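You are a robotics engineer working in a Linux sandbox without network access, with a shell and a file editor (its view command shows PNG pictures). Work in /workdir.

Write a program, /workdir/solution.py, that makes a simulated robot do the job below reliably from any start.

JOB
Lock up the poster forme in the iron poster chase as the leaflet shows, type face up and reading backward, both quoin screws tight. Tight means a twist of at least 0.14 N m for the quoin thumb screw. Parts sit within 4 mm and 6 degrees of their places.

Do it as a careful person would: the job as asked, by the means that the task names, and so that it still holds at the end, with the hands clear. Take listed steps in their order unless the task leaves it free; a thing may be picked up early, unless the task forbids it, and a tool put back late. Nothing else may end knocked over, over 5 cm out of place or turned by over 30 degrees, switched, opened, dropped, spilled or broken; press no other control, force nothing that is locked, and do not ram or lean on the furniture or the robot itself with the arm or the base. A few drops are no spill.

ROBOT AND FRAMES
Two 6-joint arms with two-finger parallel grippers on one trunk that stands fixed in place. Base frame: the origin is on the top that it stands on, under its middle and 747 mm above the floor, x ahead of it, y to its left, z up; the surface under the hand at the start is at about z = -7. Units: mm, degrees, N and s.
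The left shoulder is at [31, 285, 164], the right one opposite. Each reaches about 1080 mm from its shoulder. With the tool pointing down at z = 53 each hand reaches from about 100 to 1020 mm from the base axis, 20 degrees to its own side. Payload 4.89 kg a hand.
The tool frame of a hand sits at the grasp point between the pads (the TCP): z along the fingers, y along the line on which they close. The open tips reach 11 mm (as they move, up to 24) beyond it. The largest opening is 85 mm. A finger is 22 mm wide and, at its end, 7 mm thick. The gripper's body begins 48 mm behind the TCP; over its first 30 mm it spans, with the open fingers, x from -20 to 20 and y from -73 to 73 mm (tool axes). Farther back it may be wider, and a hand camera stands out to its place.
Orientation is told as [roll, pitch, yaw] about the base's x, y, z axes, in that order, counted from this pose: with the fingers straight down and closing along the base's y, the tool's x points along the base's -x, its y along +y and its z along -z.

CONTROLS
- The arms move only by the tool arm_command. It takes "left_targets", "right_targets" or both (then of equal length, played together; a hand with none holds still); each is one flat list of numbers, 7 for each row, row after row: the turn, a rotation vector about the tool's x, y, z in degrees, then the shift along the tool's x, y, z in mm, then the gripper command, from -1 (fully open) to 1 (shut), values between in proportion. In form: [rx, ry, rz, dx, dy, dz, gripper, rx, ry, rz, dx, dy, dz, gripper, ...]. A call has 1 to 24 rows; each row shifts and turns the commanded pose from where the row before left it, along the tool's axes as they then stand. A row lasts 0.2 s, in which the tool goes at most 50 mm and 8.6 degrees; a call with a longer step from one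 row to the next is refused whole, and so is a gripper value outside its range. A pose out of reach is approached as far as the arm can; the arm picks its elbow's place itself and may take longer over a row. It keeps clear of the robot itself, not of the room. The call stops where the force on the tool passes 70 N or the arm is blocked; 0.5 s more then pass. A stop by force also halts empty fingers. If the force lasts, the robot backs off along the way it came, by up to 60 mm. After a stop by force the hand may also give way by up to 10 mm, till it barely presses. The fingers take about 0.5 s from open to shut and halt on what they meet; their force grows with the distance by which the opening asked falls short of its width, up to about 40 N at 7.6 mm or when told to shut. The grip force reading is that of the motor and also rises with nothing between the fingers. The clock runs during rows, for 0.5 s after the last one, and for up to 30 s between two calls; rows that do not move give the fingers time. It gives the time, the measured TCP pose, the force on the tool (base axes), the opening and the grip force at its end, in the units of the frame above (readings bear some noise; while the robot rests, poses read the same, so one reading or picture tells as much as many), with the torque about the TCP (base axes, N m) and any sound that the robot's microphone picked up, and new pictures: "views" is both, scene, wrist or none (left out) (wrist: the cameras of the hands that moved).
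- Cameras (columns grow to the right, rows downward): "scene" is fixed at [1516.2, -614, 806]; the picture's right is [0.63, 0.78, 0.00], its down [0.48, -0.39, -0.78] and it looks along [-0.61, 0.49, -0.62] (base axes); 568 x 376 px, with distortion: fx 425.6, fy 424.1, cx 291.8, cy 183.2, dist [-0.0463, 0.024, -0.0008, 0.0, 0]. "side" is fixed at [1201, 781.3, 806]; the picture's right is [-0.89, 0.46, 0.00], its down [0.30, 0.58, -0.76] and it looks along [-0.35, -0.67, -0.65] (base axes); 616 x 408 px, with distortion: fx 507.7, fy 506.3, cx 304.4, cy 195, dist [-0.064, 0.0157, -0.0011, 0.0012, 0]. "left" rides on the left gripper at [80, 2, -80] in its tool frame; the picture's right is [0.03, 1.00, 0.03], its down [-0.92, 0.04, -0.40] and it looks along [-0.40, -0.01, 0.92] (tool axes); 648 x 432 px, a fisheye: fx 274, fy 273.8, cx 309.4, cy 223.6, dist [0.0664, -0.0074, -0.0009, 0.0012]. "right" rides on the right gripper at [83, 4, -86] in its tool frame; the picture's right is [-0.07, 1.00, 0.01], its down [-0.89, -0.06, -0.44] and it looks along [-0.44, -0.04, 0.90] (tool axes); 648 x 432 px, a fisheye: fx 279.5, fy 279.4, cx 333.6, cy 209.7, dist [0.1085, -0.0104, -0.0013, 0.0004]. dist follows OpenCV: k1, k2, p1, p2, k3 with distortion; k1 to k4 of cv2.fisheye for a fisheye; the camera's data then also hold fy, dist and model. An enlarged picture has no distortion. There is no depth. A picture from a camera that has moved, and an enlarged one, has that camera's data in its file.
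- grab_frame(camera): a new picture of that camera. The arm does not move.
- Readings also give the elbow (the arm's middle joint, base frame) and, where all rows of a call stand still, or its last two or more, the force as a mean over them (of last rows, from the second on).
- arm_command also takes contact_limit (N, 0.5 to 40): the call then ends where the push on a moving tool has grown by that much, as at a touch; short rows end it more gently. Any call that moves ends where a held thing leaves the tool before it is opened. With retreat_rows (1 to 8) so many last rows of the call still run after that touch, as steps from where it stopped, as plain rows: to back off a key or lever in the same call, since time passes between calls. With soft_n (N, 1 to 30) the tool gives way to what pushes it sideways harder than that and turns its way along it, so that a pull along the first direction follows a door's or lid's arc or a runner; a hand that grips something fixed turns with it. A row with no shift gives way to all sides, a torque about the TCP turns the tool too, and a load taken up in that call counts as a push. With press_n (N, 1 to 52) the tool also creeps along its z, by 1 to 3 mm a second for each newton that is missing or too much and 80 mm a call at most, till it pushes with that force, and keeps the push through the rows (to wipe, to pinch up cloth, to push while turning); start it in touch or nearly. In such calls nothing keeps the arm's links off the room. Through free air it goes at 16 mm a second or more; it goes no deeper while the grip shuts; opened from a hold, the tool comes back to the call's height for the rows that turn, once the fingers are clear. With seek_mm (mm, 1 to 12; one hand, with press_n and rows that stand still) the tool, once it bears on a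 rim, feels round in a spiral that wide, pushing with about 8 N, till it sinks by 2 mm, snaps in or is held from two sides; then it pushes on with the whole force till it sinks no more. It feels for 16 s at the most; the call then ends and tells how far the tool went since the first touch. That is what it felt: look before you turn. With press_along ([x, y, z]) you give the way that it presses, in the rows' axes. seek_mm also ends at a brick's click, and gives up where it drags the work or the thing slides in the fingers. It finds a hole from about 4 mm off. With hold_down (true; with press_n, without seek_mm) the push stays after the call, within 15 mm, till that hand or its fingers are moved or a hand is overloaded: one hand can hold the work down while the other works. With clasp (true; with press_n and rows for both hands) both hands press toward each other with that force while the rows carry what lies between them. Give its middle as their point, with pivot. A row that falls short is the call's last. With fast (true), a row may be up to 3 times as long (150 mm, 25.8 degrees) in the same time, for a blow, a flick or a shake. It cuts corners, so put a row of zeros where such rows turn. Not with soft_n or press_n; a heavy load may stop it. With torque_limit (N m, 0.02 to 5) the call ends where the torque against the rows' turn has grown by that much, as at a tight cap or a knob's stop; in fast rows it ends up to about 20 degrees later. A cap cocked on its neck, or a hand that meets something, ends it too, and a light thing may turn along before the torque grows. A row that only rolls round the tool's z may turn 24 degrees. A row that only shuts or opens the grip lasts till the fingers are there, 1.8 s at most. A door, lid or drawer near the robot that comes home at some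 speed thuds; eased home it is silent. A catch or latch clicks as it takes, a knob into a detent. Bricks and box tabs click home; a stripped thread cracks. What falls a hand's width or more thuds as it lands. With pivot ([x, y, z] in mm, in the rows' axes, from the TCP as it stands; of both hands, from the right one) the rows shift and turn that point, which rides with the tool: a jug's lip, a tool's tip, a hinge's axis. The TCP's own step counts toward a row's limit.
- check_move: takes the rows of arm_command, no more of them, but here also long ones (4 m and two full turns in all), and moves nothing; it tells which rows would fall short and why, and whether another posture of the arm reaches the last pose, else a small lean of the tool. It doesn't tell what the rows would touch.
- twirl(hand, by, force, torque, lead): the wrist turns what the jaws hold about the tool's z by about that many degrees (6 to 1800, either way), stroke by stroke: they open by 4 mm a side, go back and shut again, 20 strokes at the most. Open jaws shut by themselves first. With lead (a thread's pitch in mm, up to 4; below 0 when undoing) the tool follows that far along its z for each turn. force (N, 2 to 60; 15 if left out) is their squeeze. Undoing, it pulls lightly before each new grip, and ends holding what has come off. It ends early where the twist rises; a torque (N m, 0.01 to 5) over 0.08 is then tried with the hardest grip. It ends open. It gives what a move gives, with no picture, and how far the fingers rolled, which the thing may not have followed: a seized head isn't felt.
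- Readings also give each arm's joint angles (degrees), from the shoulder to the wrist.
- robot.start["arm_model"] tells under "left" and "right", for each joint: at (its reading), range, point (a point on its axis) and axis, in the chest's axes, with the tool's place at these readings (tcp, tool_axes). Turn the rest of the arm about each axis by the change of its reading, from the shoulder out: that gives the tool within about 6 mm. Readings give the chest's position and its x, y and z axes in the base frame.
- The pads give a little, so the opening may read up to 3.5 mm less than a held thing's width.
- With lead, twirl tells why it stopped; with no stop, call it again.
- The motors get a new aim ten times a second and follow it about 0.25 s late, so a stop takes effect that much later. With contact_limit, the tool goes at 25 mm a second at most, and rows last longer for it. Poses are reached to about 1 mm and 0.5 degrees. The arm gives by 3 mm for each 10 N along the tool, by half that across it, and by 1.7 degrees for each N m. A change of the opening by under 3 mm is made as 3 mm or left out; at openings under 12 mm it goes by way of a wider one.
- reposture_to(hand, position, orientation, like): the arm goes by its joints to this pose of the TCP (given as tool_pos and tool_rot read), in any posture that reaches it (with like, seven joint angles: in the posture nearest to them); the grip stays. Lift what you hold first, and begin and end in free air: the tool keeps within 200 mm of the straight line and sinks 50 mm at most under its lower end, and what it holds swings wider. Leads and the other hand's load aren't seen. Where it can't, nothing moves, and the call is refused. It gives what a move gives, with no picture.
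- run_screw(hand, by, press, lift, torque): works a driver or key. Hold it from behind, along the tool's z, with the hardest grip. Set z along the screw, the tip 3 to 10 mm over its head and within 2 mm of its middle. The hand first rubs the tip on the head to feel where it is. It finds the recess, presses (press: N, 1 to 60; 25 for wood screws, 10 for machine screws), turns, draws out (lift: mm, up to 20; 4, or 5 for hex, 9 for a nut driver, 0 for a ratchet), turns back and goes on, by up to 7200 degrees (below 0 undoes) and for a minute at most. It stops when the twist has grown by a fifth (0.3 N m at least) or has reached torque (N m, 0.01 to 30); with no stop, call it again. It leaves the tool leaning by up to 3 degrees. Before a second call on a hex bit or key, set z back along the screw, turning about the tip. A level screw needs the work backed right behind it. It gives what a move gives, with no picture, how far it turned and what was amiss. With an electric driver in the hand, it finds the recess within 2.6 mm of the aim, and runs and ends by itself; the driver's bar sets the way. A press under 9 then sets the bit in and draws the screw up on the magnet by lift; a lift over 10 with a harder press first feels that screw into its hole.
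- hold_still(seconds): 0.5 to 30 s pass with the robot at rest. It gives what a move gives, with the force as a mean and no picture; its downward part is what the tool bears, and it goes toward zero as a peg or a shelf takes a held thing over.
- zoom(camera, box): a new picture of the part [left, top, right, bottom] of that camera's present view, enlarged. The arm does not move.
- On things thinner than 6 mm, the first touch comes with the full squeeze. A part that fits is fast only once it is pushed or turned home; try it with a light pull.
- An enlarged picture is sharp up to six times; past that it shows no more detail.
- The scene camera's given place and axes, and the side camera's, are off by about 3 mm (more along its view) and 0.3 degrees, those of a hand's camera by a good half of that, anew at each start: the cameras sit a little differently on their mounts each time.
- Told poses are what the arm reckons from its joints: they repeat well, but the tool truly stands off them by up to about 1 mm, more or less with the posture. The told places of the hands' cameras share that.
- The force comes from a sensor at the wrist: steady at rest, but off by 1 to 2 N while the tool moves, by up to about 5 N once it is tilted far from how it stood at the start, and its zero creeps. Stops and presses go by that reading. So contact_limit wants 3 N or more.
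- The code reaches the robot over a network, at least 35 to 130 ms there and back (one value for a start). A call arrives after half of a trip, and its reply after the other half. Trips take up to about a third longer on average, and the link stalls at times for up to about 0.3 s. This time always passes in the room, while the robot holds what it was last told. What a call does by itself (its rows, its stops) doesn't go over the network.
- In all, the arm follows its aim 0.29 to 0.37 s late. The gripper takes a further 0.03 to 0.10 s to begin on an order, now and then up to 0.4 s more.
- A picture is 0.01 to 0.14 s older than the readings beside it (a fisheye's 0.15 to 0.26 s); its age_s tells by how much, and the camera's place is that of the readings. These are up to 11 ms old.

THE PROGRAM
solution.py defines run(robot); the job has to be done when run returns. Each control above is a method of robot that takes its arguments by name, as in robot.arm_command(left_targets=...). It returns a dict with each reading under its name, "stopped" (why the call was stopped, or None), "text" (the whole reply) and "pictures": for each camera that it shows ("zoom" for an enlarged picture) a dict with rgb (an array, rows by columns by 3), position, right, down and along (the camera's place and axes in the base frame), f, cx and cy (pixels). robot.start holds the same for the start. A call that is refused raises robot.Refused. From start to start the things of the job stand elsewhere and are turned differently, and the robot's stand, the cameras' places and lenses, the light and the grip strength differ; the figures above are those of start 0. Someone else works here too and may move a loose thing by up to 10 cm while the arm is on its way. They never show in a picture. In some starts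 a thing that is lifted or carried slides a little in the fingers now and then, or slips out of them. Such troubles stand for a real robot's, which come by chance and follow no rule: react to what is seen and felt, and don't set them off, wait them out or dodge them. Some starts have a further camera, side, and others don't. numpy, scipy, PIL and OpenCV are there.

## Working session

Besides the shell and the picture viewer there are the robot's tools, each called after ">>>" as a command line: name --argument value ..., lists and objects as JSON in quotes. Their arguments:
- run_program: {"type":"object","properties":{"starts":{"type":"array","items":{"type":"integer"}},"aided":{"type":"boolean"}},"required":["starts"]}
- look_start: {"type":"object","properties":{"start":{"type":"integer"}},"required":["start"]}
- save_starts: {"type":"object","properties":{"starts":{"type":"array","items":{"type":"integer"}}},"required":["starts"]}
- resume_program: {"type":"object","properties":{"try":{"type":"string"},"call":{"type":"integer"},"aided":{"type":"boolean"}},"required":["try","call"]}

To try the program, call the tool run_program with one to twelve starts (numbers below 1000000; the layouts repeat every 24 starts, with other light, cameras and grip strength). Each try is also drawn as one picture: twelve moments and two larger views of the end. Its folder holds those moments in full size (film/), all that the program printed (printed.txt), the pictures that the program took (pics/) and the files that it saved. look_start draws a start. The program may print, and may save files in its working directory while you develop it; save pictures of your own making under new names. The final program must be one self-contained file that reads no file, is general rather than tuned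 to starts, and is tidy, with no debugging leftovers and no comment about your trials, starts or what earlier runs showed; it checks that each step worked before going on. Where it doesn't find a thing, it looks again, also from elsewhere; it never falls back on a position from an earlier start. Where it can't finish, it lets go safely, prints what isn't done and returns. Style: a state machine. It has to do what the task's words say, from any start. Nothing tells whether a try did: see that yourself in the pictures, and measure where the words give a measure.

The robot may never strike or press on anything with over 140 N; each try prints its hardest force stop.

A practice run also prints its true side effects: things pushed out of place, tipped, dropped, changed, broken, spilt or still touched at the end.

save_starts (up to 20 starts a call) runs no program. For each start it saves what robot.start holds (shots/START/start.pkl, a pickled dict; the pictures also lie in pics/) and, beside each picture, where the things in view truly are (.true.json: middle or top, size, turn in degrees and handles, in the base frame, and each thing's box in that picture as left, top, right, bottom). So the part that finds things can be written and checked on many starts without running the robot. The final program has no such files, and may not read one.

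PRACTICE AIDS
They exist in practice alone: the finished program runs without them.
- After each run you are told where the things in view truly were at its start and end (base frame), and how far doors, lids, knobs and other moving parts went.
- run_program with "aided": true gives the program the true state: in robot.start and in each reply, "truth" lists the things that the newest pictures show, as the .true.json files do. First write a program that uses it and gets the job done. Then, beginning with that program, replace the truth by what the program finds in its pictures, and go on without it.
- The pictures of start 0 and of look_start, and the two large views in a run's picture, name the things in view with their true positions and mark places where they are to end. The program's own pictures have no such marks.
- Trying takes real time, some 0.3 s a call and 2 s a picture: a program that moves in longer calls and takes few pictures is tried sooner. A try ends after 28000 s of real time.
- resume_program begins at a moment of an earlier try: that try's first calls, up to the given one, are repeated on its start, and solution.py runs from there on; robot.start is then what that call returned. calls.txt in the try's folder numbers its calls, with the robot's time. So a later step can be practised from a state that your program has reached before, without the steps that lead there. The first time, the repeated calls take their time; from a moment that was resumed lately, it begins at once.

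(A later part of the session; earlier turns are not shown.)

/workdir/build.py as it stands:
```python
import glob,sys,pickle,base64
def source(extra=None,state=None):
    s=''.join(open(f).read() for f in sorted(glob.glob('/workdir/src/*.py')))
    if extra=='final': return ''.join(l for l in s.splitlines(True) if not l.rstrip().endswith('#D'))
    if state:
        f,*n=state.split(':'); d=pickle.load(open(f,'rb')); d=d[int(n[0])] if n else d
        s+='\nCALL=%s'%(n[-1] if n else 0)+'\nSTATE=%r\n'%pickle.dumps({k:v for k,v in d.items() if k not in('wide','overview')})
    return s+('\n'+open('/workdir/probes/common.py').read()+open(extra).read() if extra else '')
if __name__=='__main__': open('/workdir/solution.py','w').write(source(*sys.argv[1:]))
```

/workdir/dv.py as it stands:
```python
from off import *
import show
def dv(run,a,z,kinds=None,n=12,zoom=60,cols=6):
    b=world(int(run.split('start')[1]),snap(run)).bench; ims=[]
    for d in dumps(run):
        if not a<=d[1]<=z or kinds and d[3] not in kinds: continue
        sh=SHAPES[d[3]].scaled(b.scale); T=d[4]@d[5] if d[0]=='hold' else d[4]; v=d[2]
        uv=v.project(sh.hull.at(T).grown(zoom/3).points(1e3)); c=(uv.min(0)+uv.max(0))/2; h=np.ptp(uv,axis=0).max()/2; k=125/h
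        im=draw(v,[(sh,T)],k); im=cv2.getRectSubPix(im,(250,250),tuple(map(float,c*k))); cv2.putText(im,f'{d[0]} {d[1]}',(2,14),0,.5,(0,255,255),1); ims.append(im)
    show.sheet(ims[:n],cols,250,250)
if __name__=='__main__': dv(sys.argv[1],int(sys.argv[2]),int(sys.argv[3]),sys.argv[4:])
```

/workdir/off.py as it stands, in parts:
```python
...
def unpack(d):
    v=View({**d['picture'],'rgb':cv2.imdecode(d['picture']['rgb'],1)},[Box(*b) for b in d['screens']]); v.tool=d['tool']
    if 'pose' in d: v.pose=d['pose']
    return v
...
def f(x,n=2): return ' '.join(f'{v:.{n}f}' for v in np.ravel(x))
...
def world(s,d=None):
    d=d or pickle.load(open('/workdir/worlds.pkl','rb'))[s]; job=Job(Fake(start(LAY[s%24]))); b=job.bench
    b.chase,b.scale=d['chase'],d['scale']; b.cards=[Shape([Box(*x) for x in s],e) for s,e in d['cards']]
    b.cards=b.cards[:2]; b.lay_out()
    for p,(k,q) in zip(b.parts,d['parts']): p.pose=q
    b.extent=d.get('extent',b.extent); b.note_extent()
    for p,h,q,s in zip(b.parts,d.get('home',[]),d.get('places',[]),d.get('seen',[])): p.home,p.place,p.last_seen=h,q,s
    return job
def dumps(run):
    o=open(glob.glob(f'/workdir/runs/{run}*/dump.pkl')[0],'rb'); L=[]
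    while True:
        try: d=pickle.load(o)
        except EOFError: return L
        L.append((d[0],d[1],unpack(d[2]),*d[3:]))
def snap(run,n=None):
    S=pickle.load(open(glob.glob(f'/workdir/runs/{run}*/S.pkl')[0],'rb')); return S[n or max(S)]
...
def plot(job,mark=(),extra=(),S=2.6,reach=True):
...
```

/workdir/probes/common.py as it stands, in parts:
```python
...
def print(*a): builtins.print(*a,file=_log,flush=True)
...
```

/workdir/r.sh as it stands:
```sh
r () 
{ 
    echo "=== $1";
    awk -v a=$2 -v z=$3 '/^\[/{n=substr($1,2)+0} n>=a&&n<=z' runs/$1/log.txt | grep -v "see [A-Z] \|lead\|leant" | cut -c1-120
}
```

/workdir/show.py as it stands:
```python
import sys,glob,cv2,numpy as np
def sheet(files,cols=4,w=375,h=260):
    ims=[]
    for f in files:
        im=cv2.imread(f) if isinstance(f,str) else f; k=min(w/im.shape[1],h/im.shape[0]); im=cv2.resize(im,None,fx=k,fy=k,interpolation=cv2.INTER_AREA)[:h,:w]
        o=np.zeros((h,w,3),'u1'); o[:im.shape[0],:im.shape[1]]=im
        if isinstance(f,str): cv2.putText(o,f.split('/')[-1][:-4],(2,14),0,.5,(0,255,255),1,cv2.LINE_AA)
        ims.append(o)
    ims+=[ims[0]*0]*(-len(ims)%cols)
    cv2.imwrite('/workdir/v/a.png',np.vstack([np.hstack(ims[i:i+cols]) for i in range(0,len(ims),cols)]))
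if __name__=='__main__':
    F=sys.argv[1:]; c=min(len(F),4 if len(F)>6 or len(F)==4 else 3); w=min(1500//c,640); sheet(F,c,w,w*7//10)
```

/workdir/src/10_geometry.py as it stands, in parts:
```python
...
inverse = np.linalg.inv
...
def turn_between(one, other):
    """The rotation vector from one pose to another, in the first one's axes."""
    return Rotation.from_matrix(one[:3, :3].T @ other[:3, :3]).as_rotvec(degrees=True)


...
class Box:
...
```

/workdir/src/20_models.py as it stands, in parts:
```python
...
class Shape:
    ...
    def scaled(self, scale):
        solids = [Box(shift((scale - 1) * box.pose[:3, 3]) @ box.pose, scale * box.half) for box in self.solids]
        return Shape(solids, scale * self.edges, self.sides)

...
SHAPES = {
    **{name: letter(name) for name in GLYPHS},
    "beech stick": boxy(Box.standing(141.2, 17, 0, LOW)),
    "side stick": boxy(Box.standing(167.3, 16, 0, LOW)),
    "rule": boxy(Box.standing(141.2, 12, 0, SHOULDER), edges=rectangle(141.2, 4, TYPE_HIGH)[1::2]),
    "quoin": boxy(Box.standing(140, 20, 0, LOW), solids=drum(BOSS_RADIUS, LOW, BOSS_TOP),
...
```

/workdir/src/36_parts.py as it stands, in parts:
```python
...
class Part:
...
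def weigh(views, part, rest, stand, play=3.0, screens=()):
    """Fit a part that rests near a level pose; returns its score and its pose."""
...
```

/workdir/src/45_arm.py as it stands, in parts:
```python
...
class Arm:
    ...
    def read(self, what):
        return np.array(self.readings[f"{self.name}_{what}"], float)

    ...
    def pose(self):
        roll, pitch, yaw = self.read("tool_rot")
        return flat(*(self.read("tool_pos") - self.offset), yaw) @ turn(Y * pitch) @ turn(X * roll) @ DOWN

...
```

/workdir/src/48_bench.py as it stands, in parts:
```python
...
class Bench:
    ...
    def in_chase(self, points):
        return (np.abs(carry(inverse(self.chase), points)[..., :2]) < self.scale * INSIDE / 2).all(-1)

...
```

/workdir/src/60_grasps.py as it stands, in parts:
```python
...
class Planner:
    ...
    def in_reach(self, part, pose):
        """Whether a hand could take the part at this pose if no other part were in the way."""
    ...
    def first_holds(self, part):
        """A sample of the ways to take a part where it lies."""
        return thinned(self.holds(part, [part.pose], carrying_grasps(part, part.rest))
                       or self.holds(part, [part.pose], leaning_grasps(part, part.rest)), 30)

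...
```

```bash
cd /workdir && export OMP_NUM_THREADS=1 OPENBLAS_NUM_THREADS=1; source r.sh; r 029_start131 690 730; r 029_start131 45 100 | head -30; r 029_start120 630 705;  python dv.py 029_start131 690 730 "beech stick"
```

```text
=== 029_start131
[690] PLAN beech stick t 1151.0
  beech stick left 592 92 stage
  see beech stick 0.64 moved 0.5 -0.2 -0.1 at 274.6 -39.8
  grip 16.5 16.3 53.1 err -0.3 0.5 -0.4 F 0.0 0.7 0.5 lean 0
  hold -0.0 -0.0 0.0 r 0.0 0.0 -0.0 0.08 0.00 0.00 -0.05 -0.05
Setback: the beech stick lies askew in the jaws.
[703] RECOVER beech stick t 1171.5
  hold -0.0 -0.0 0.0 r 0.0 0.0 0.0 0.08 0.00 0.00 -0.05 -0.05
Setback: the beech stick lies askew in the jaws.
[707] RECOVER beech stick t 1176.6
  hold -0.0 -0.0 0.0 r -0.0 0.0 0.0 0.08 0.00 0.00 -0.05 -0.05
Setback: the beech stick lies askew in the jaws.
[711] RECOVER beech stick t 1181.7
  hold -0.0 0.0 -0.0 r -0.0 -0.0 -0.0 0.08 0.00 0.00 -0.05 -0.05
Setback: the beech stick lies askew in the jaws.
[715] RECOVER beech stick t 1186.3
  hold -0.0 -0.0 -0.0 r -0.0 -0.0 -0.0 0.08 0.00 0.00 -0.05 -0.05
Setback: the beech stick lies askew in the jaws.
[719] RECOVER beech stick t 1191.1
  hold -0.0 0.0 0.0 r -0.0 0.0 0.0 0.08 0.00 0.00 -0.05 -0.05
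Setback: the beech stick lies askew in the jaws.
[723] RECOVER beech stick t 1195.9
  hold 0.0 -0.0 0.0 r -0.0 -0.0 -0.0 0.08 0.00 0.00 -0.05 -0.05
Setback: the beech stick lies askew in the jaws.
[727] RECOVER beech stick t 1200.7
  hold -0.0 0.0 0.0 r 0.0 0.0 -0.0 0.08 0.00 0.00 -0.05 -0.05
Setback: the beech stick lies askew in the jaws.
=== 029_start131
[52] PLAN beech stick t 99.1
  beech stick left 902 0 stage
  see beech stick -0.05 moved -1.2 1.8 4.0 at 505.7 -196.7
Setback: the beech stick is not where it was.
[56] RECOVER beech stick t 129.8
[57] SEARCH beech stick t 131.5
  see block 0.65 moved 0.4 1.5 1.0 at 
  found 1001 418 -9 -127 1.00
[63] PLAN beech stick t 141.2
  beech stick left 517 53 stage
  see beech stick 0.90 moved -0.1 -0.6 0.1 at 555.7 -277.3
  grip 16.5 16.3 52.1 err -0.3 -0.2 -0.4 F 0.3 0.7 0.2 lean 0
  hold 0.2 -0.1 -0.2 r 0.0 -0.4 -0.1 0.89 0.81 0.81
  hold 0.3 0.0 0.2 r -0.0 0.1 0.0 0.90 0.82 0.82
  lowered -0.2 off 0.0 -0.0 -0.2 F 0.0 0.6 0.7
[84] PLAN beech stick t 171.1
  beech stick right 72 21 in
  see beech stick 0.83 moved 0.1 0.3 -0.0 at 174.8 -21.9
  grip 16.5 16.3 52.2 err -0.1 -0.1 -0.4 F -0.4 -0.2 1.7 lean 0
  hold 0.4 -0.0 -1.0 r 0.0 -0.7 -0.4 0.87 0.77 0.78
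  hold -0.2 -0.1 -0.2 r 0.1 -0.4 -0.1 0.84 0.73 0.73
  lowered 2.5 off 0.1 -0.5 2.5 F 0.0 -1.6 1.8
  slid 0.1 -15.6 3.2 F 0.7 -0.2 0.8
  see beech stick 0.81 moved 1.6 0.0 -1.2 at 0.2 -17.2
=== 029_start120
[639] PLAN rule t 1209.2
  rule left 77 21 in
  see rule 0.73 moved -0.4 0.1 0.1 at 226.6 -115.1
  grip 12.4 12.4 73.5 err 0.1 -0.0 0.8 F 0.4 -0.5 0.5 lean 0
  !! 650 stopped in row 3 (left hand): the held thing left the tool; the commanded pose is now the measured one
Setback: the rule has slipped out of the jaws.
[650] RECOVER rule t 1229.0
[651] SEARCH rule t 1230.5
  see quoin 0.91 moved -0.1 0.3 -0.0 at 24.4 -194.2
  found 862 172 -1 -116 0.00
[657] PLAN rule t 1241.0
  quoin left 54 16 stage
  see quoin 0.87 moved 0.4 -0.3 0.0 at 24.0 -193.9
  grip 20.7 20.8 86.2 err -0.2 0.2 0.3 F 1.1 -2.9 -1.7 lean 0
  hold 0.4 0.3 0.2 r 0.0 -0.0 0.0 0.89 0.81 0.81
  hold 0.0 -0.3 -0.3 r -0.0 -0.0 -0.1 0.97 0.89 0.89
  lowered 0.3 off 0.1 -0.9 0.3 F 1.5 -2.6 -4.6
[680] PLAN rule t 1278.1
  beech stick left 247 107 stage
  see beech stick 0.89 moved -0.0 0.1 0.1 at 241.9 136.5
  grip 17.6 17.6 80.2 err 0.7 -0.4 1.1 F 0.8 -2.2 1.4 lean 12
  hold -0.2 0.4 -1.2 r 0.4 0.8 0.1 0.93 0.85 0.85 0.66 0.78
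  hold 0.4 0.1 0.4 r 0.3 -0.2 0.1 0.95 0.87 0.86 0.66 0.81
  lowered 0.1 off 0.2 0.1 0.1 F -0.3 -1.6 2.5
[700] PLAN rule t 1309.9
Setback: no hand can take the rule.
[700] RECOVER rule t 1309.9
[701] RAKE rule t 1313.7
Setback: the rule is out of reach.
[701] RECOVER rule t 1313.7
[701] RAKE rule t 1313.7
Setback: the rule is out of reach.
[701] RECOVER rule t 1313.7
[701] RAKE rule t 1313.7
Setback: the rule is out of reach.
[701] LEAVE rule t 1313.7
Not done: the rule is not in its place; the letter E is not in its place; the letter L is not in its place; the letter A
```

View /workdir/v/a.png

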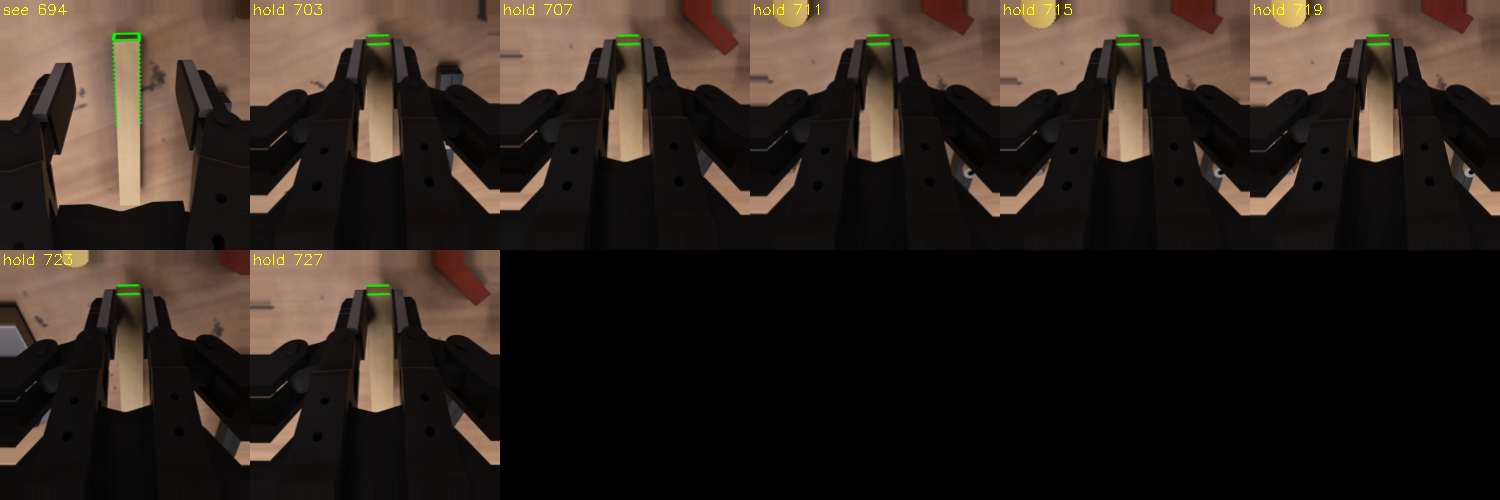

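```bash
cd /workdir && export OMP_NUM_THREADS=1 OPENBLAS_NUM_THREADS=1; cat src/65_raking.py; cat t_job.py; cat > t.py <<'E'
from off import *
job=world(120,snap('029_start120',700)); b=job.bench; b.step=6; p=b.parts[6]
print(f(p.pose[:3]), b.top)
print(job.planner.in_reach(p,p.pose), len(job.planner.first_holds(p)))
for h in job.planner.first_holds(p): print(f(h[0],0),h[1].name,f(h[2].pose[:3,2]),f(h[2].pose[:3,3],0),h[2].width,h[2].lean)
j2=world(141,snap('029_start141')); 
cv2.imwrite('v/a.png',np.hstack([plot(job,[p],S=2),plot(j2,[j2.bench.parts[5]],S=2)]))
E
python t.py
```

```text
# ----------------------------------------------------------------------------
# Bringing in parts that no hand can take: with the finger tips, or with a stick
# ----------------------------------------------------------------------------
RAKES = {"side stick": 0, "beech stick": 5, "rule": 45, "quoin": 55}
FINGER_BLADE = Box(shift(Z * (tip_reach(0) - 19)) @ turn(Y * -90), np.array([19, FINGER_THICKNESS, FINGER_WIDTH / 2]))
RUN_UP, STRIDE, STRIDES = 7.0, 16.0, 9
DOUBTS = [(0, 0.33), (-2j, 0.33), (2j, 0.33), (0, 0.15), (0, 0.55)]  # errors of aim, with angles of friction


@dataclass
class Stroke:
    """The tool goes `way` from `start`, which should bring the part to `end`, nearer by `gain`."""
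    arm: Arm
    part: Part
    start: np.ndarray
    way: np.ndarray
    end: np.ndarray
    gain: float


@dataclass
class Slabs:
    """Many rectangles seen from above, in complex numbers: their middles, directions and half diagonals."""
    middle: np.ndarray
    facing: np.ndarray
    half: np.ndarray

    def __getitem__(self, which):
        return Slabs(self.middle[which], self.facing[which], self.half[which])

    def nearest(self, point):
        local = (point - self.middle) / self.facing
        return self.middle + self.facing * (np.clip(local.real, -self.half.real, self.half.real)
                                            + 1j * np.clip(local.imag, -self.half.imag, self.half.imag))

    def extent(self, way):
        local = way / self.facing
        return np.abs(local.real) * self.half.real + np.abs(local.imag) * self.half.imag

    def overlaps(self, other):
        """The four normals that could part each pair, pointing away from the other, and the overlap along each."""
        normals = np.array([self.facing, 1j * self.facing, other.facing, 1j * other.facing])
        apart = ((self.middle - other.middle) / normals).real
        return normals * np.copysign(1, apart), self.extent(normals) + other.extent(normals) - np.abs(apart)


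def shove(slabs, blades, friction):
    """Push each slab with its blade along the real axis; returns its shift and its turn after each stride."""
    slabs, blades, each = replace(slabs), replace(blades), np.arange(len(slabs.half))
    inertia, track = np.abs(slabs.half) ** 2 / 3, []
    for _ in range(8 * STRIDES + 1):
        track.append([slabs.middle, slabs.facing])
        blades.middle = blades.middle + STRIDE / 8
        normals, depths = slabs.overlaps(blades)
        side = depths.argmin(0)
        normal, depth = normals[side, each], np.maximum(depths.min(0), 0)
        corner = np.where(side < 2, blades.nearest(1e4 * normal), slabs.nearest(-1e4 * normal))
        swing = 1j * (slabs.nearest(blades.nearest(corner)) - slabs.middle)
        force = 1 - swing * swing.real / (inertia + np.abs(swing) ** 2)
        force = normal * np.exp(1j * np.clip(np.angle(force / normal), -friction, friction))
        spin = (force * swing.conj()).real / inertia
        amount = depth / ((force + swing * spin) / normal).real
        slabs.middle, slabs.facing = slabs.middle + amount * force, slabs.facing * np.exp(1j * amount * spin)
    middles, facings = np.transpose(track[::8], (1, 2, 0))
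    return middles - middles[:, :1], np.angle(facings / facings[:, :1], deg=True)


def rake_grasps(rake):
    """Pairs of like grasps, at one end of a long part and at the other."""
    length, width, _ = 2 * rake.shape.solids[0].half
    inset = 10 + RAKES[rake.kind] / 3
    return [[Grasp(turn(Z * end) @ shift(X * (inset - length / 2)) @ bite(width, 2.5, -tilt, flip), width, 0.0)
             for end in (0, 180)] for tilt in (10, 32, 52) for flip in (0, 180)]


def blade_of(rake, hold):
    """A held rake as a box in the tool's frame, with its x toward the free end."""
    box = rake.shape.solids[0].at(hold)
    return Box(box.pose @ turn(Z * 180 * (box.pose[:3, 0] @ box.pose[:3, 3] < 0)), box.half)


class Raking:
    def __init__(self, planner):
        self.planner, self.rig, self.bench = planner, planner.rig, planner.bench

    @cached_property
    def easy_spots(self):
        """Where on the open bench a hand can come straight down."""
        spots = lattice(np.arange(-600, 601, 15), np.arange(-330, 241, 15), [0]).reshape(-1, 3)
        spots = np.insert(carry(self.bench.chase, spots)[:, :2], 2, self.bench.top, 1)
        spots = spots[np.min([box.distance(spots) for box in self.bench.fixtures()], 0) > 40]
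        easy = np.zeros(len(spots), bool)
        for arm in self.rig.arms:
            space = self.rig.space(arm, self.bench.parts)
            postures = arm.linkage.postures(flats(*spots.T, 0) @ bite(30, 2.5)) * [1, 1, 1, 1, 1, 0]
            easy |= np.median([space.arm_room(postures + [0, 0, 0, 0, 0, roll]) for roll in (-90, 0, 90)], 0) > 14
        return cKDTree(spots[easy, :2])

    def remoteness(self, part, poses):
        ends = part.shape.hull.pose[:3, 3] + np.outer([0, -1, 1], X) * max(part.shape.size[0] / 2 - 25, 0)
        points = placed_balls(poses.reshape(-1, 4, 4), np.insert(ends, 3, 0, 1))[..., :2]
        distances = self.easy_spots.query(points)[0]
        return (0.6 * distances[:, 0] + 0.4 * distances.min(1)).reshape(poses.shape[:-2])

    def candidates(self, part, blade):
        """Strokes of a blade from all sides: the heading of each, its first tool pose, the part and the blade."""
        stand = part.pose @ inverse(part.rest)
        half = np.ptp(carry(part.rest, part.shape.points), axis=0)[:2] @ [0.5, 0.5j]
        tools, soles = [], []
        clearance = 7.5 if any(card.solids[1].distance(part.hull.points(30)).min() < 60 for card in self.bench.cards) else 4.5
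        for pitch in (0, 20, 34, 47, 60, 75, 90, 110):
            tool = turn(Y * pitch) @ shift(X * -blade.half[0]) @ inverse(blade.pose)
            tools.append(shift(Z * (clearance - blade.at(tool).points(1e3)[:, 2].min())) @ tool)
            points = blade.at(tools[-1]).points(3)
            points = points[points[:, 2] < 17, :2]
            soles.append([(points.max(0) + sign * points.min(0)) @ [0.5, 0.5j] for sign in (1, -1)])
        yaws = np.arange(0, 360, 15)
        ahead = self.remoteness(part, np.array([shift(50 * toward(yaw)) @ part.pose for yaw in yaws]))
        yaws = yaws[ahead < self.remoteness(part, part.pose) + 8]
        sides = (0, 180, 90, -90, 72, -72, 108, -108)
        which, side, yaw, share = lattice(range(len(tools)), sides, yaws, range(-4, 5)).reshape(-1, 4).T
        ease = np.where((side == 180) & (which < 3), 0.5, 1)  # drawn at a low pitch, it may wedge on the part
        (centre, sole), facing = np.array(soles)[which].T, np.exp(1j * np.radians(side))
        slabs = Slabs(0 * sole, np.exp(1j * np.radians(heading(stand[:, 0]) - yaw)), half + 0 * sole)
        tips = 0.22j * share * np.maximum(slabs.extent(1j), 36) - 260
        for _ in range(12):
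            tips += np.maximum(-slabs.overlaps(Slabs(tips + facing * centre, facing, sole))[1].min(0) - RUN_UP, 0)
        starts = flats(*part.middle[:2], self.bench.top, yaw) @ flats(tips.real, tips.imag, 0, side)
        found = yaw, starts @ np.array(tools)[which], slabs, Slabs(tips + facing * centre, facing, sole), ease
        return [values[tips.real < 60] for values in found]

    def outcomes(self, part, yaws, slabs, blades, error, friction):
        """The part's pose after each stride of each stroke."""
        moved, turned = shove(slabs, replace(blades, middle=blades.middle + error), friction)
        moved = moved * np.exp(1j * np.radians(yaws))[:, None]
        return shift(part.middle) @ flats(moved.real, moved.imag, 0, turned) @ shift(-part.middle) @ part.pose

    def stroke(self, arm, part, rake=None, hold=None, margin=8.0):
        """The stroke that helps a part most, with a rake held so or with the shut fingers; None if none does."""
        blade = blade_of(rake, hold) if rake else FINGER_BLADE
        opening, space = 2 * blade.half[1] * bool(rake), self.rig.space(arm, [part, rake])
        found = self.candidates(part, blade)
        free = space.arm_room(arm.linkage.postures(found[1]), opening) > margin
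        if not free.any():
            return None
        yaws, starts, slabs, blades, ease = (values[free] for values in found)
        ends = np.array([self.outcomes(part, yaws, slabs, blades, *doubt) for doubt in DOUBTS])
        lengths = STRIDE * np.arange(STRIDES + 1)
        gains = ease[:, None] * (self.remoteness(part, part.pose) - self.remoteness(part, ends).max(0) - 0.05 * lengths)
        outline, best = np.insert(part.shape.hull.points(12), 3, 0, 1), None
        beside = [box for box in (*BASES, *space.tall, *space.low) if box.distance(part.middle) < 260]
        for index in np.argsort(-gains.max(1))[spread_out(len(gains), 100)]:
            points = placed_balls(ends[0, index], outline)[..., :3]
            room = np.min([box.distance(points) for box in beside] + [20 + 0 * points[..., 0]], 0)
            worth = gains[index] + 5 * (room.mean(1) - room[0].mean())
            worth *= np.cumprod((room.min(1) > min(room[0].min() - 1, 5)) & self.bench.supports(points.mean(1)))
            if worth.max() > (best.gain if best else 6):
                tools = np.array([shift(Z * HOVER), *(shift(toward(yaws[index]) * s) for s in lengths)]) @ starts[index]
                free = space.arm_room(arm.linkage.postures(tools), opening) > margin
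                free &= space.tip_room(tools, [*fingers(opening), *(rake.boxes(hold) if rake else [])]) > 3
                worth *= np.cumprod(free)[1:]
                step = worth.argmax()
                if worth[step] > (best.gain if best else 6):
                    way = toward(yaws[index]) * lengths[step]
                    best = Stroke(arm, part, starts[index], way, ends[0, index, step], worth[step])
        return best

    def nudges(self, part):
        """The best stroke of each hand's shut fingers, if it has one."""
        return filter(None, (self.stroke(arm, part) for arm in self.rig.arms))

    def next_move(self, part, margin, gain):
        """The move that takes a rake for a part, or lays one ready; None if no rake gains that much."""
        rakes = [one for one in self.bench.loose([part]) if one.kind in RAKES and self.planner.in_reach(one, one.pose)]
        moves, uses = [], {}
        for rake in rakes:
            if rake.kind not in uses:
                uses[rake.kind] = []
                for arm, pair in itertools.product(self.rig.arms, rake_grasps(rake)):
                    stroke = self.stroke(arm, part, rake, inverse(pair[0].pose), margin)
                    if stroke and stroke.gain > gain:
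                        cost = 12 * RAKES[rake.kind] - 2 * stroke.gain - 250 * self.planner.in_reach(part, stroke.end)
                        uses[rake.kind] += [(cost + 3000 / stroke.gain, arm, grasp, None) for grasp in pair]
            if uses[rake.kind]:
                moves += filter(None, [self.planner.move_toward(rake, sorted(uses[rake.kind], key=first))])
        return min(moves, key=lambda move: move.cost, default=None)
from off import *
import off
from multiprocessing import Pool
cv2.setNumThreads(1)
off.note=off.say=lambda *a:None
def one(s):
    job=world(s%24); b=job.bench; out=[]; t0=time.time(); rng=np.random.default_rng(s); P=job.planner
    off.print=lambda *a: out.append('<'+a[0][:60]+'>') if a[0].startswith(('Set','Not')) else None
    def scatter(p,c,r):
        while True:
            T=flat(*(c[:2]+rng.uniform(.4,1)*r*toward(rng.uniform(0,360))[:2]),b.top,rng.uniform(0,360) if p.pose is None else heading(p.pose[:,0])+rng.uniform(-20,20))
            if not any(p.shape.hull.grown(8).at(T).meets(x) for x in b.low([p])+BASES) and min(norm(T[:2,3]-[60,y]) for y in(420,-420))<1075: p.pose=T; return
    for p in b.steps:
        if p.pose is None: scatter(p,carry(b.chase,[400,-40,0]),150)
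    if s>=24:
        for i in rng.choice(17,5,replace=False): scatter(b.steps[i],b.steps[i].middle,90)
    b.note_extent()
    class H:
        def pick(s,arm,p,g): arm.held,arm.hold,arm.gripped=p,inverse(g.squared.pose),g.width; out.append(p.kind[:2]+':'+arm.name[0]+'~'*any(g.lean))
        def put_aside(s,m): m.arm.held=None; m.part.pose=m.goal; out[-1]+='b' if b.in_chase(m.part.middle) else '_'
        def put_in(s,m):
            m.arm.held=None; m.part.pose=b.settled(m.part,shift(-2.5*m.setting.slid*m.part.place[:3,0])@m.goal); out.pop()
        def seat(s,m): m.arm.held=None; m.part.pose=m.part.place@shift(-7*Z); out.pop()
        def tighten(s,p,q):
            if not P.holds(p,[p.pose],head_grasps(p,range(0,180,15),[0]),margin=1): out.append('<NOTWIRL>')
            p.home=True
        def push(s,p,way,short,*a): p.pose=shift(way*(way@(p.place-p.pose)[:3,3]-short))@p.pose; p.home=not short
        def sweep(s,k): k.part.pose=k.end; out.append(f'({k.part.kind[:2]}{k.gain:.0f})')
    job.hands=H(); job.raking_from=int(os.environ.get("RF",job.raking_from))
    def inspect(): job.inspected=job.part.kind if job.part else 'all'; return State.CHOOSE
    job.inspect=inspect; job.leave=lambda:State.END; job.recover=lambda:job.free_hand(job.busy_arm) if job.busy_arm else State.CHOOSE; off.PATIENCE=9
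    job.run(State.CHOOSE); ok=all(p.near_place(4,6) for p in b.steps)
    print(s,'ok' if ok else 'FAIL',f(time.time()-t0,0),' '.join(out)[:400],flush=True)
    if not ok: cv2.imwrite(f'v/rake{s}.png',plot(job,[p for p in b.loose() if not P.in_reach(p,p.pose)])); pickle.dump([p.pose for p in b.parts],open(f'v/fail{s}.pkl','wb'))
with Pool(2) as P: P.map(one,[int(a) for a in sys.argv[1:]] or range(24),1)
-0.44 0.00 -0.90 862.33 -0.90 -0.00 0.44 172.45 0.00 1.00 0.00 -0.50 -6.70793167352463
True 30
2 left -0.00 -1.00 -0.00 0 20 12 24.097461438471566 (0, 0, 0)
4 left 0.00 -1.00 -0.00 -0 20 12 24.097461438471566 (0, 0, 0)
8 left 0.19 -0.98 -0.00 -3 22 12 24.097461438471566 (0, 0, 0)
9 left -0.19 -0.98 -0.00 3 22 12 24.097461438471566 (0, 0, 0)
9 left 0.19 -0.98 -0.00 -3 22 12 24.097461438471566 (0, 0, 0)
10 left -0.19 -0.98 -0.00 3 22 12 24.097461438471566 (0, 0, 0)
15 left 0.37 -0.93 -0.00 -6 23 12 24.097461438471566 (0, 0, 0)
21 left 0.54 -0.84 -0.00 -8 22 12 24.097461438471566 (0, 0, 0)
23 left -0.00 -1.00 -0.00 21 20 12 24.097461438471566 (0, 0, 0)
25 left 0.00 -1.00 -0.00 21 20 12 24.097461438471566 (0, 0, 0)
29 left 0.19 -0.98 -0.00 18 22 12 24.097461438471566 (0, 0, 0)
30 left 0.19 -0.98 -0.00 18 22 12 24.097461438471566 (0, 0, 0)
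33 left -0.19 -0.98 -0.00 24 22 12 24.097461438471566 (0, 0, 0)
36 left 0.19 -0.98 -0.00 -3 25 12 24.097461438471566 (0, 0, 0)
37 left -0.19 -0.98 -0.00 3 25 12 24.097461438471566 (0, 0, 0)
41 left 0.37 -0.93 -0.00 -6 26 12 24.097461438471566 (0, 0, 0)
45 left 0.69 -0.72 -0.00 -31 21 12 24.097461438471566 (0, 0, 0)
50 left 0.19 -0.98 -0.00 -45 22 12 24.097461438471566 (0, 0, 0)
51 left -0.00 -1.00 -0.00 21 24 12 24.097461438471566 (0, 0, 0)
57 left -0.19 -0.98 -0.00 45 22 12 24.097461438471566 (0, 0, 0)
58 left -0.19 -0.98 -0.00 -18 25 12 24.097461438471566 (0, 0, 0)
62 left 0.37 -0.93 -0.00 15 26 12 24.097461438471566 (0, 0, 0)
67 left 0.54 -0.84 -0.00 -29 26 12 24.097461438471566 (0, 0, 0)
72 left 0.19 -0.98 -0.00 -66 22 12 24.097461438471566 (0, 0, 0)
78 left 0.37 -0.93 -0.00 57 23 12 24.097461438471566 (0, 0, 0)
81 left 0.54 -0.84 -0.00 -71 22 12 24.097461438471566 (0, 0, 0)
85 left 0.37 -0.93 -0.00 -48 26 12 24.097461438471566 (0, 0, 0)
95 left 0.00 -1.00 -0.00 -63 24 12 24.097461438471566 (0, 0, 0)
106 left -0.19 -0.98 -0.00 66 25 12 24.097461438471566 (0, 0, 0)
134 left 0.69 -0.72 -0.00 53 25 12 24.097461438471566 (0, 0, 0)
```

View /workdir/v/a.png

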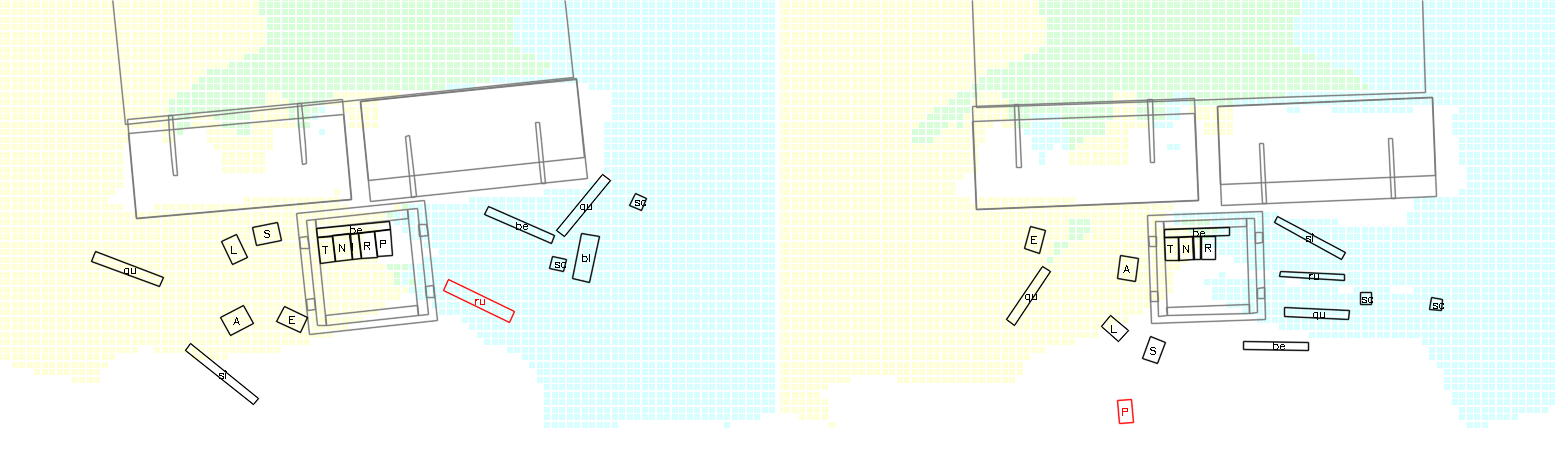

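```bash
cd /workdir && export OMP_NUM_THREADS=1 OPENBLAS_NUM_THREADS=1; cat > t.py <<'E'
from off import *
from multiprocessing import Pool
cv2.setNumThreads(1)
def one(run):
    run=run.split('/')[-1]; out=[]
    try: b=world(int(run.split('start')[1]),snap(run)).bench; D=dumps(run)
    except Exception as e: return []
    seen=Counter()
    for d in D:
        if d[0]!='see': continue
        p=Part(d[3],SHAPES[d[3]].scaled(b.scale if d[3]!='block' else 1),d[4]); near=[Box(*x) for x in d[5]]; r=p.rest
        s,q=weigh([d[2]],p,r,p.pose@inverse(r),3 if b.in_chase(p.middle) else 5,near)
        if s<0.7 and seen[p.kind]<2:
            T=[weigh([d[2]],p,r,p.pose@inverse(r),k,near) for k in (8,15)]
            if max(t[0] for t in T)>max(s+0.03,0.5):
                seen[p.kind]+=1
                out.append(f'{run[:3]}_{run[9:]} {d[1]} {p.kind} {"in" if b.in_chase(p.middle) else ""} {s:.2f} | '+' | '.join(f'{t[0]:.2f} {f((inverse(p.pose)@t[1])[:2,3],0)} r{turn_between(p.pose,t[1])[2]:.0f}' for t in T))
    return out
with Pool(2) as P:
    for o in P.imap(one,sorted(glob.glob('runs/02[679]_*'))):
        for l in o: print(l)
E
time python t.py
```

```text
Still running in the background as job /tmp/bash_jobs.1000/979a23832cb1 (pid 8454).
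```

```bash
cat /tmp/bash_jobs.1000/979a23832cb1/std*; top -bn1 | head -12; ls -la /workdir/runs/029_start125/dump.pkl; df -h /workdir | tail -1
```

```text
top - 16:25:23 up  8:41,  0 users,  load average: 0.00, 0.03, 0.36
Tasks: 85 total, 1 running, 84 sleep, 0 d-sleep, 0 stopped, 0 zombie
%Cpu(s):  0.0 us,  2.4 sy,  0.0 ni, 97.6 id,  0.0 wa,  0.0 hi,  0.0 si,  0.0 st 
MiB Mem :   3984.7 total,   2239.8 free,   1832.5 used,     73.0 buff/cache     
MiB Swap:      0.0 total,      0.0 free,      0.0 used.   2152.2 avail Mem 

  PID USER      PR  NI    VIRT    RES    SHR S  %CPU  %MEM     TIME+ COMMAND
    1 root      10 -10   66608  14272  10044 S   0.0   0.3   2:26.71 process_a+
    2 root      20   0       0      0      0 S   0.0   0.0   0:00.01 kthreadd
    3 root      20   0       0      0      0 S   0.0   0.0   0:00.00 pool_work+
    4 root       0 -20       0      0      0 I   0.0   0.0   0:00.00 kworker/R+
    5 root       0 -20       0      0      0 I   0.0   0.0   0:00.00 kworker/R+
-rw-r--r-- 1 agent agent 63581118 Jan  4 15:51 /workdir/runs/029_start125/dump.pkl
/dev/vda        252G  6.2G   76G   8% /
```

```bash
kill -- -$(cat /tmp/bash_jobs.1000/979a23832cb1/pid); cd /workdir && export OMP_NUM_THREADS=1 OPENBLAS_NUM_THREADS=1; python - <<'E'
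s=open('off.py').read()
s=s.replace("except EOFError: return L\n        L.append((d[0],d[1],unpack(d[2]),*d[3:]))","except EOFError: return\n        if want(d): yield (d[0],d[1],unpack(d[2]),*d[3:])").replace("def dumps(run):","def dumps(run,want=lambda d:True):")
open('off.py','w').write(s)
E
sed -i 's/print(l)/print(l,flush=True)/' t.py; time timeout 560 python t.py
```

```text
026_75 1235 screw  0.59 | 0.63 2 -1 r8 | 0.64 2 -1 r8
026_77 194 I in 0.64 | 0.65 -1 0 r0 | 0.67 -1 0 r0
026_78 719 side stick in 0.43 | 0.88 -0 -5 r-5 | 0.88 -0 -5 r-5
027_111 510 side stick in 0.42 | 0.92 0 -5 r-1 | 0.91 0 -5 r-1
027_111 650 beech stick in 0.67 | 0.69 0 -1 r0 | 0.70 0 -1 r0
027_113 561 beech stick in 0.47 | 0.77 1 -5 r4 | 0.75 1 -5 r4
027_114 853 screw in 0.29 | 0.75 -0 8 r0 | 0.75 -0 8 r0
027_115 583 beech stick in 0.50 | 0.83 -1 -4 r-1 | 0.82 -1 -4 r-1
027_115 610 beech stick in 0.37 | 0.75 0 -7 r-1 | -0.30 -0 15 r-0
027_115 936 quoin in 0.60 | 0.89 -7 -1 r-1 | 0.63 5 -1 r-1
027_115 1101 quoin in 0.60 | 0.88 -7 0 r0 | 0.88 -7 0 r0
027_116 714 side stick in 0.44 | 0.87 1 -5 r-0 | 0.87 1 -5 r-0
027_116 720 side stick in 0.43 | 0.88 -2 -6 r-0 | 0.88 -2 -6 r-0
027_99 703 side stick in 0.14 | 0.14 0 1 r-1 | 0.72 -1 -15 r-1
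029_125 788 side stick in 0.54 | 0.83 -1 -0 r-4 | 0.84 -1 -0 r-4
029_125 794 side stick in 0.57 | 0.92 -2 -4 r-4 | 0.92 -2 -4 r-4
029_126 321 I in 0.70 | 0.74 -0 -0 r1 | 0.70 -0 -0 r1
029_127 188 I in 0.67 | 0.79 -1 0 r1 | 0.66 -1 0 r1
029_128 480 I in 0.11 | 0.29 7 5 r10 | 0.61 10 -16 r2
029_131 534 E in 0.11 | 0.05 0 6 r-1 | 0.73 -0 -11 r-0
029_133 617 A in 0.17 | 0.79 1 -8 r-1 | 0.79 1 -8 r-1
029_134 706 side stick in 0.50 | 0.90 -0 0 r-4 | 0.90 -0 0 r-4
029_134 712 side stick in 0.51 | 0.90 -2 4 r-4 | 0.91 -2 4 r-4
029_142 1037 L in 0.69 | 0.69 1 -0 r0 | 0.72 1 -0 r0
029_143 854 side stick in 0.22 | 0.38 -2 -5 r-1 | 0.83 -2 12 r-1
real	0m46.386s
user	1m24.864s
sys	0m5.955s
```

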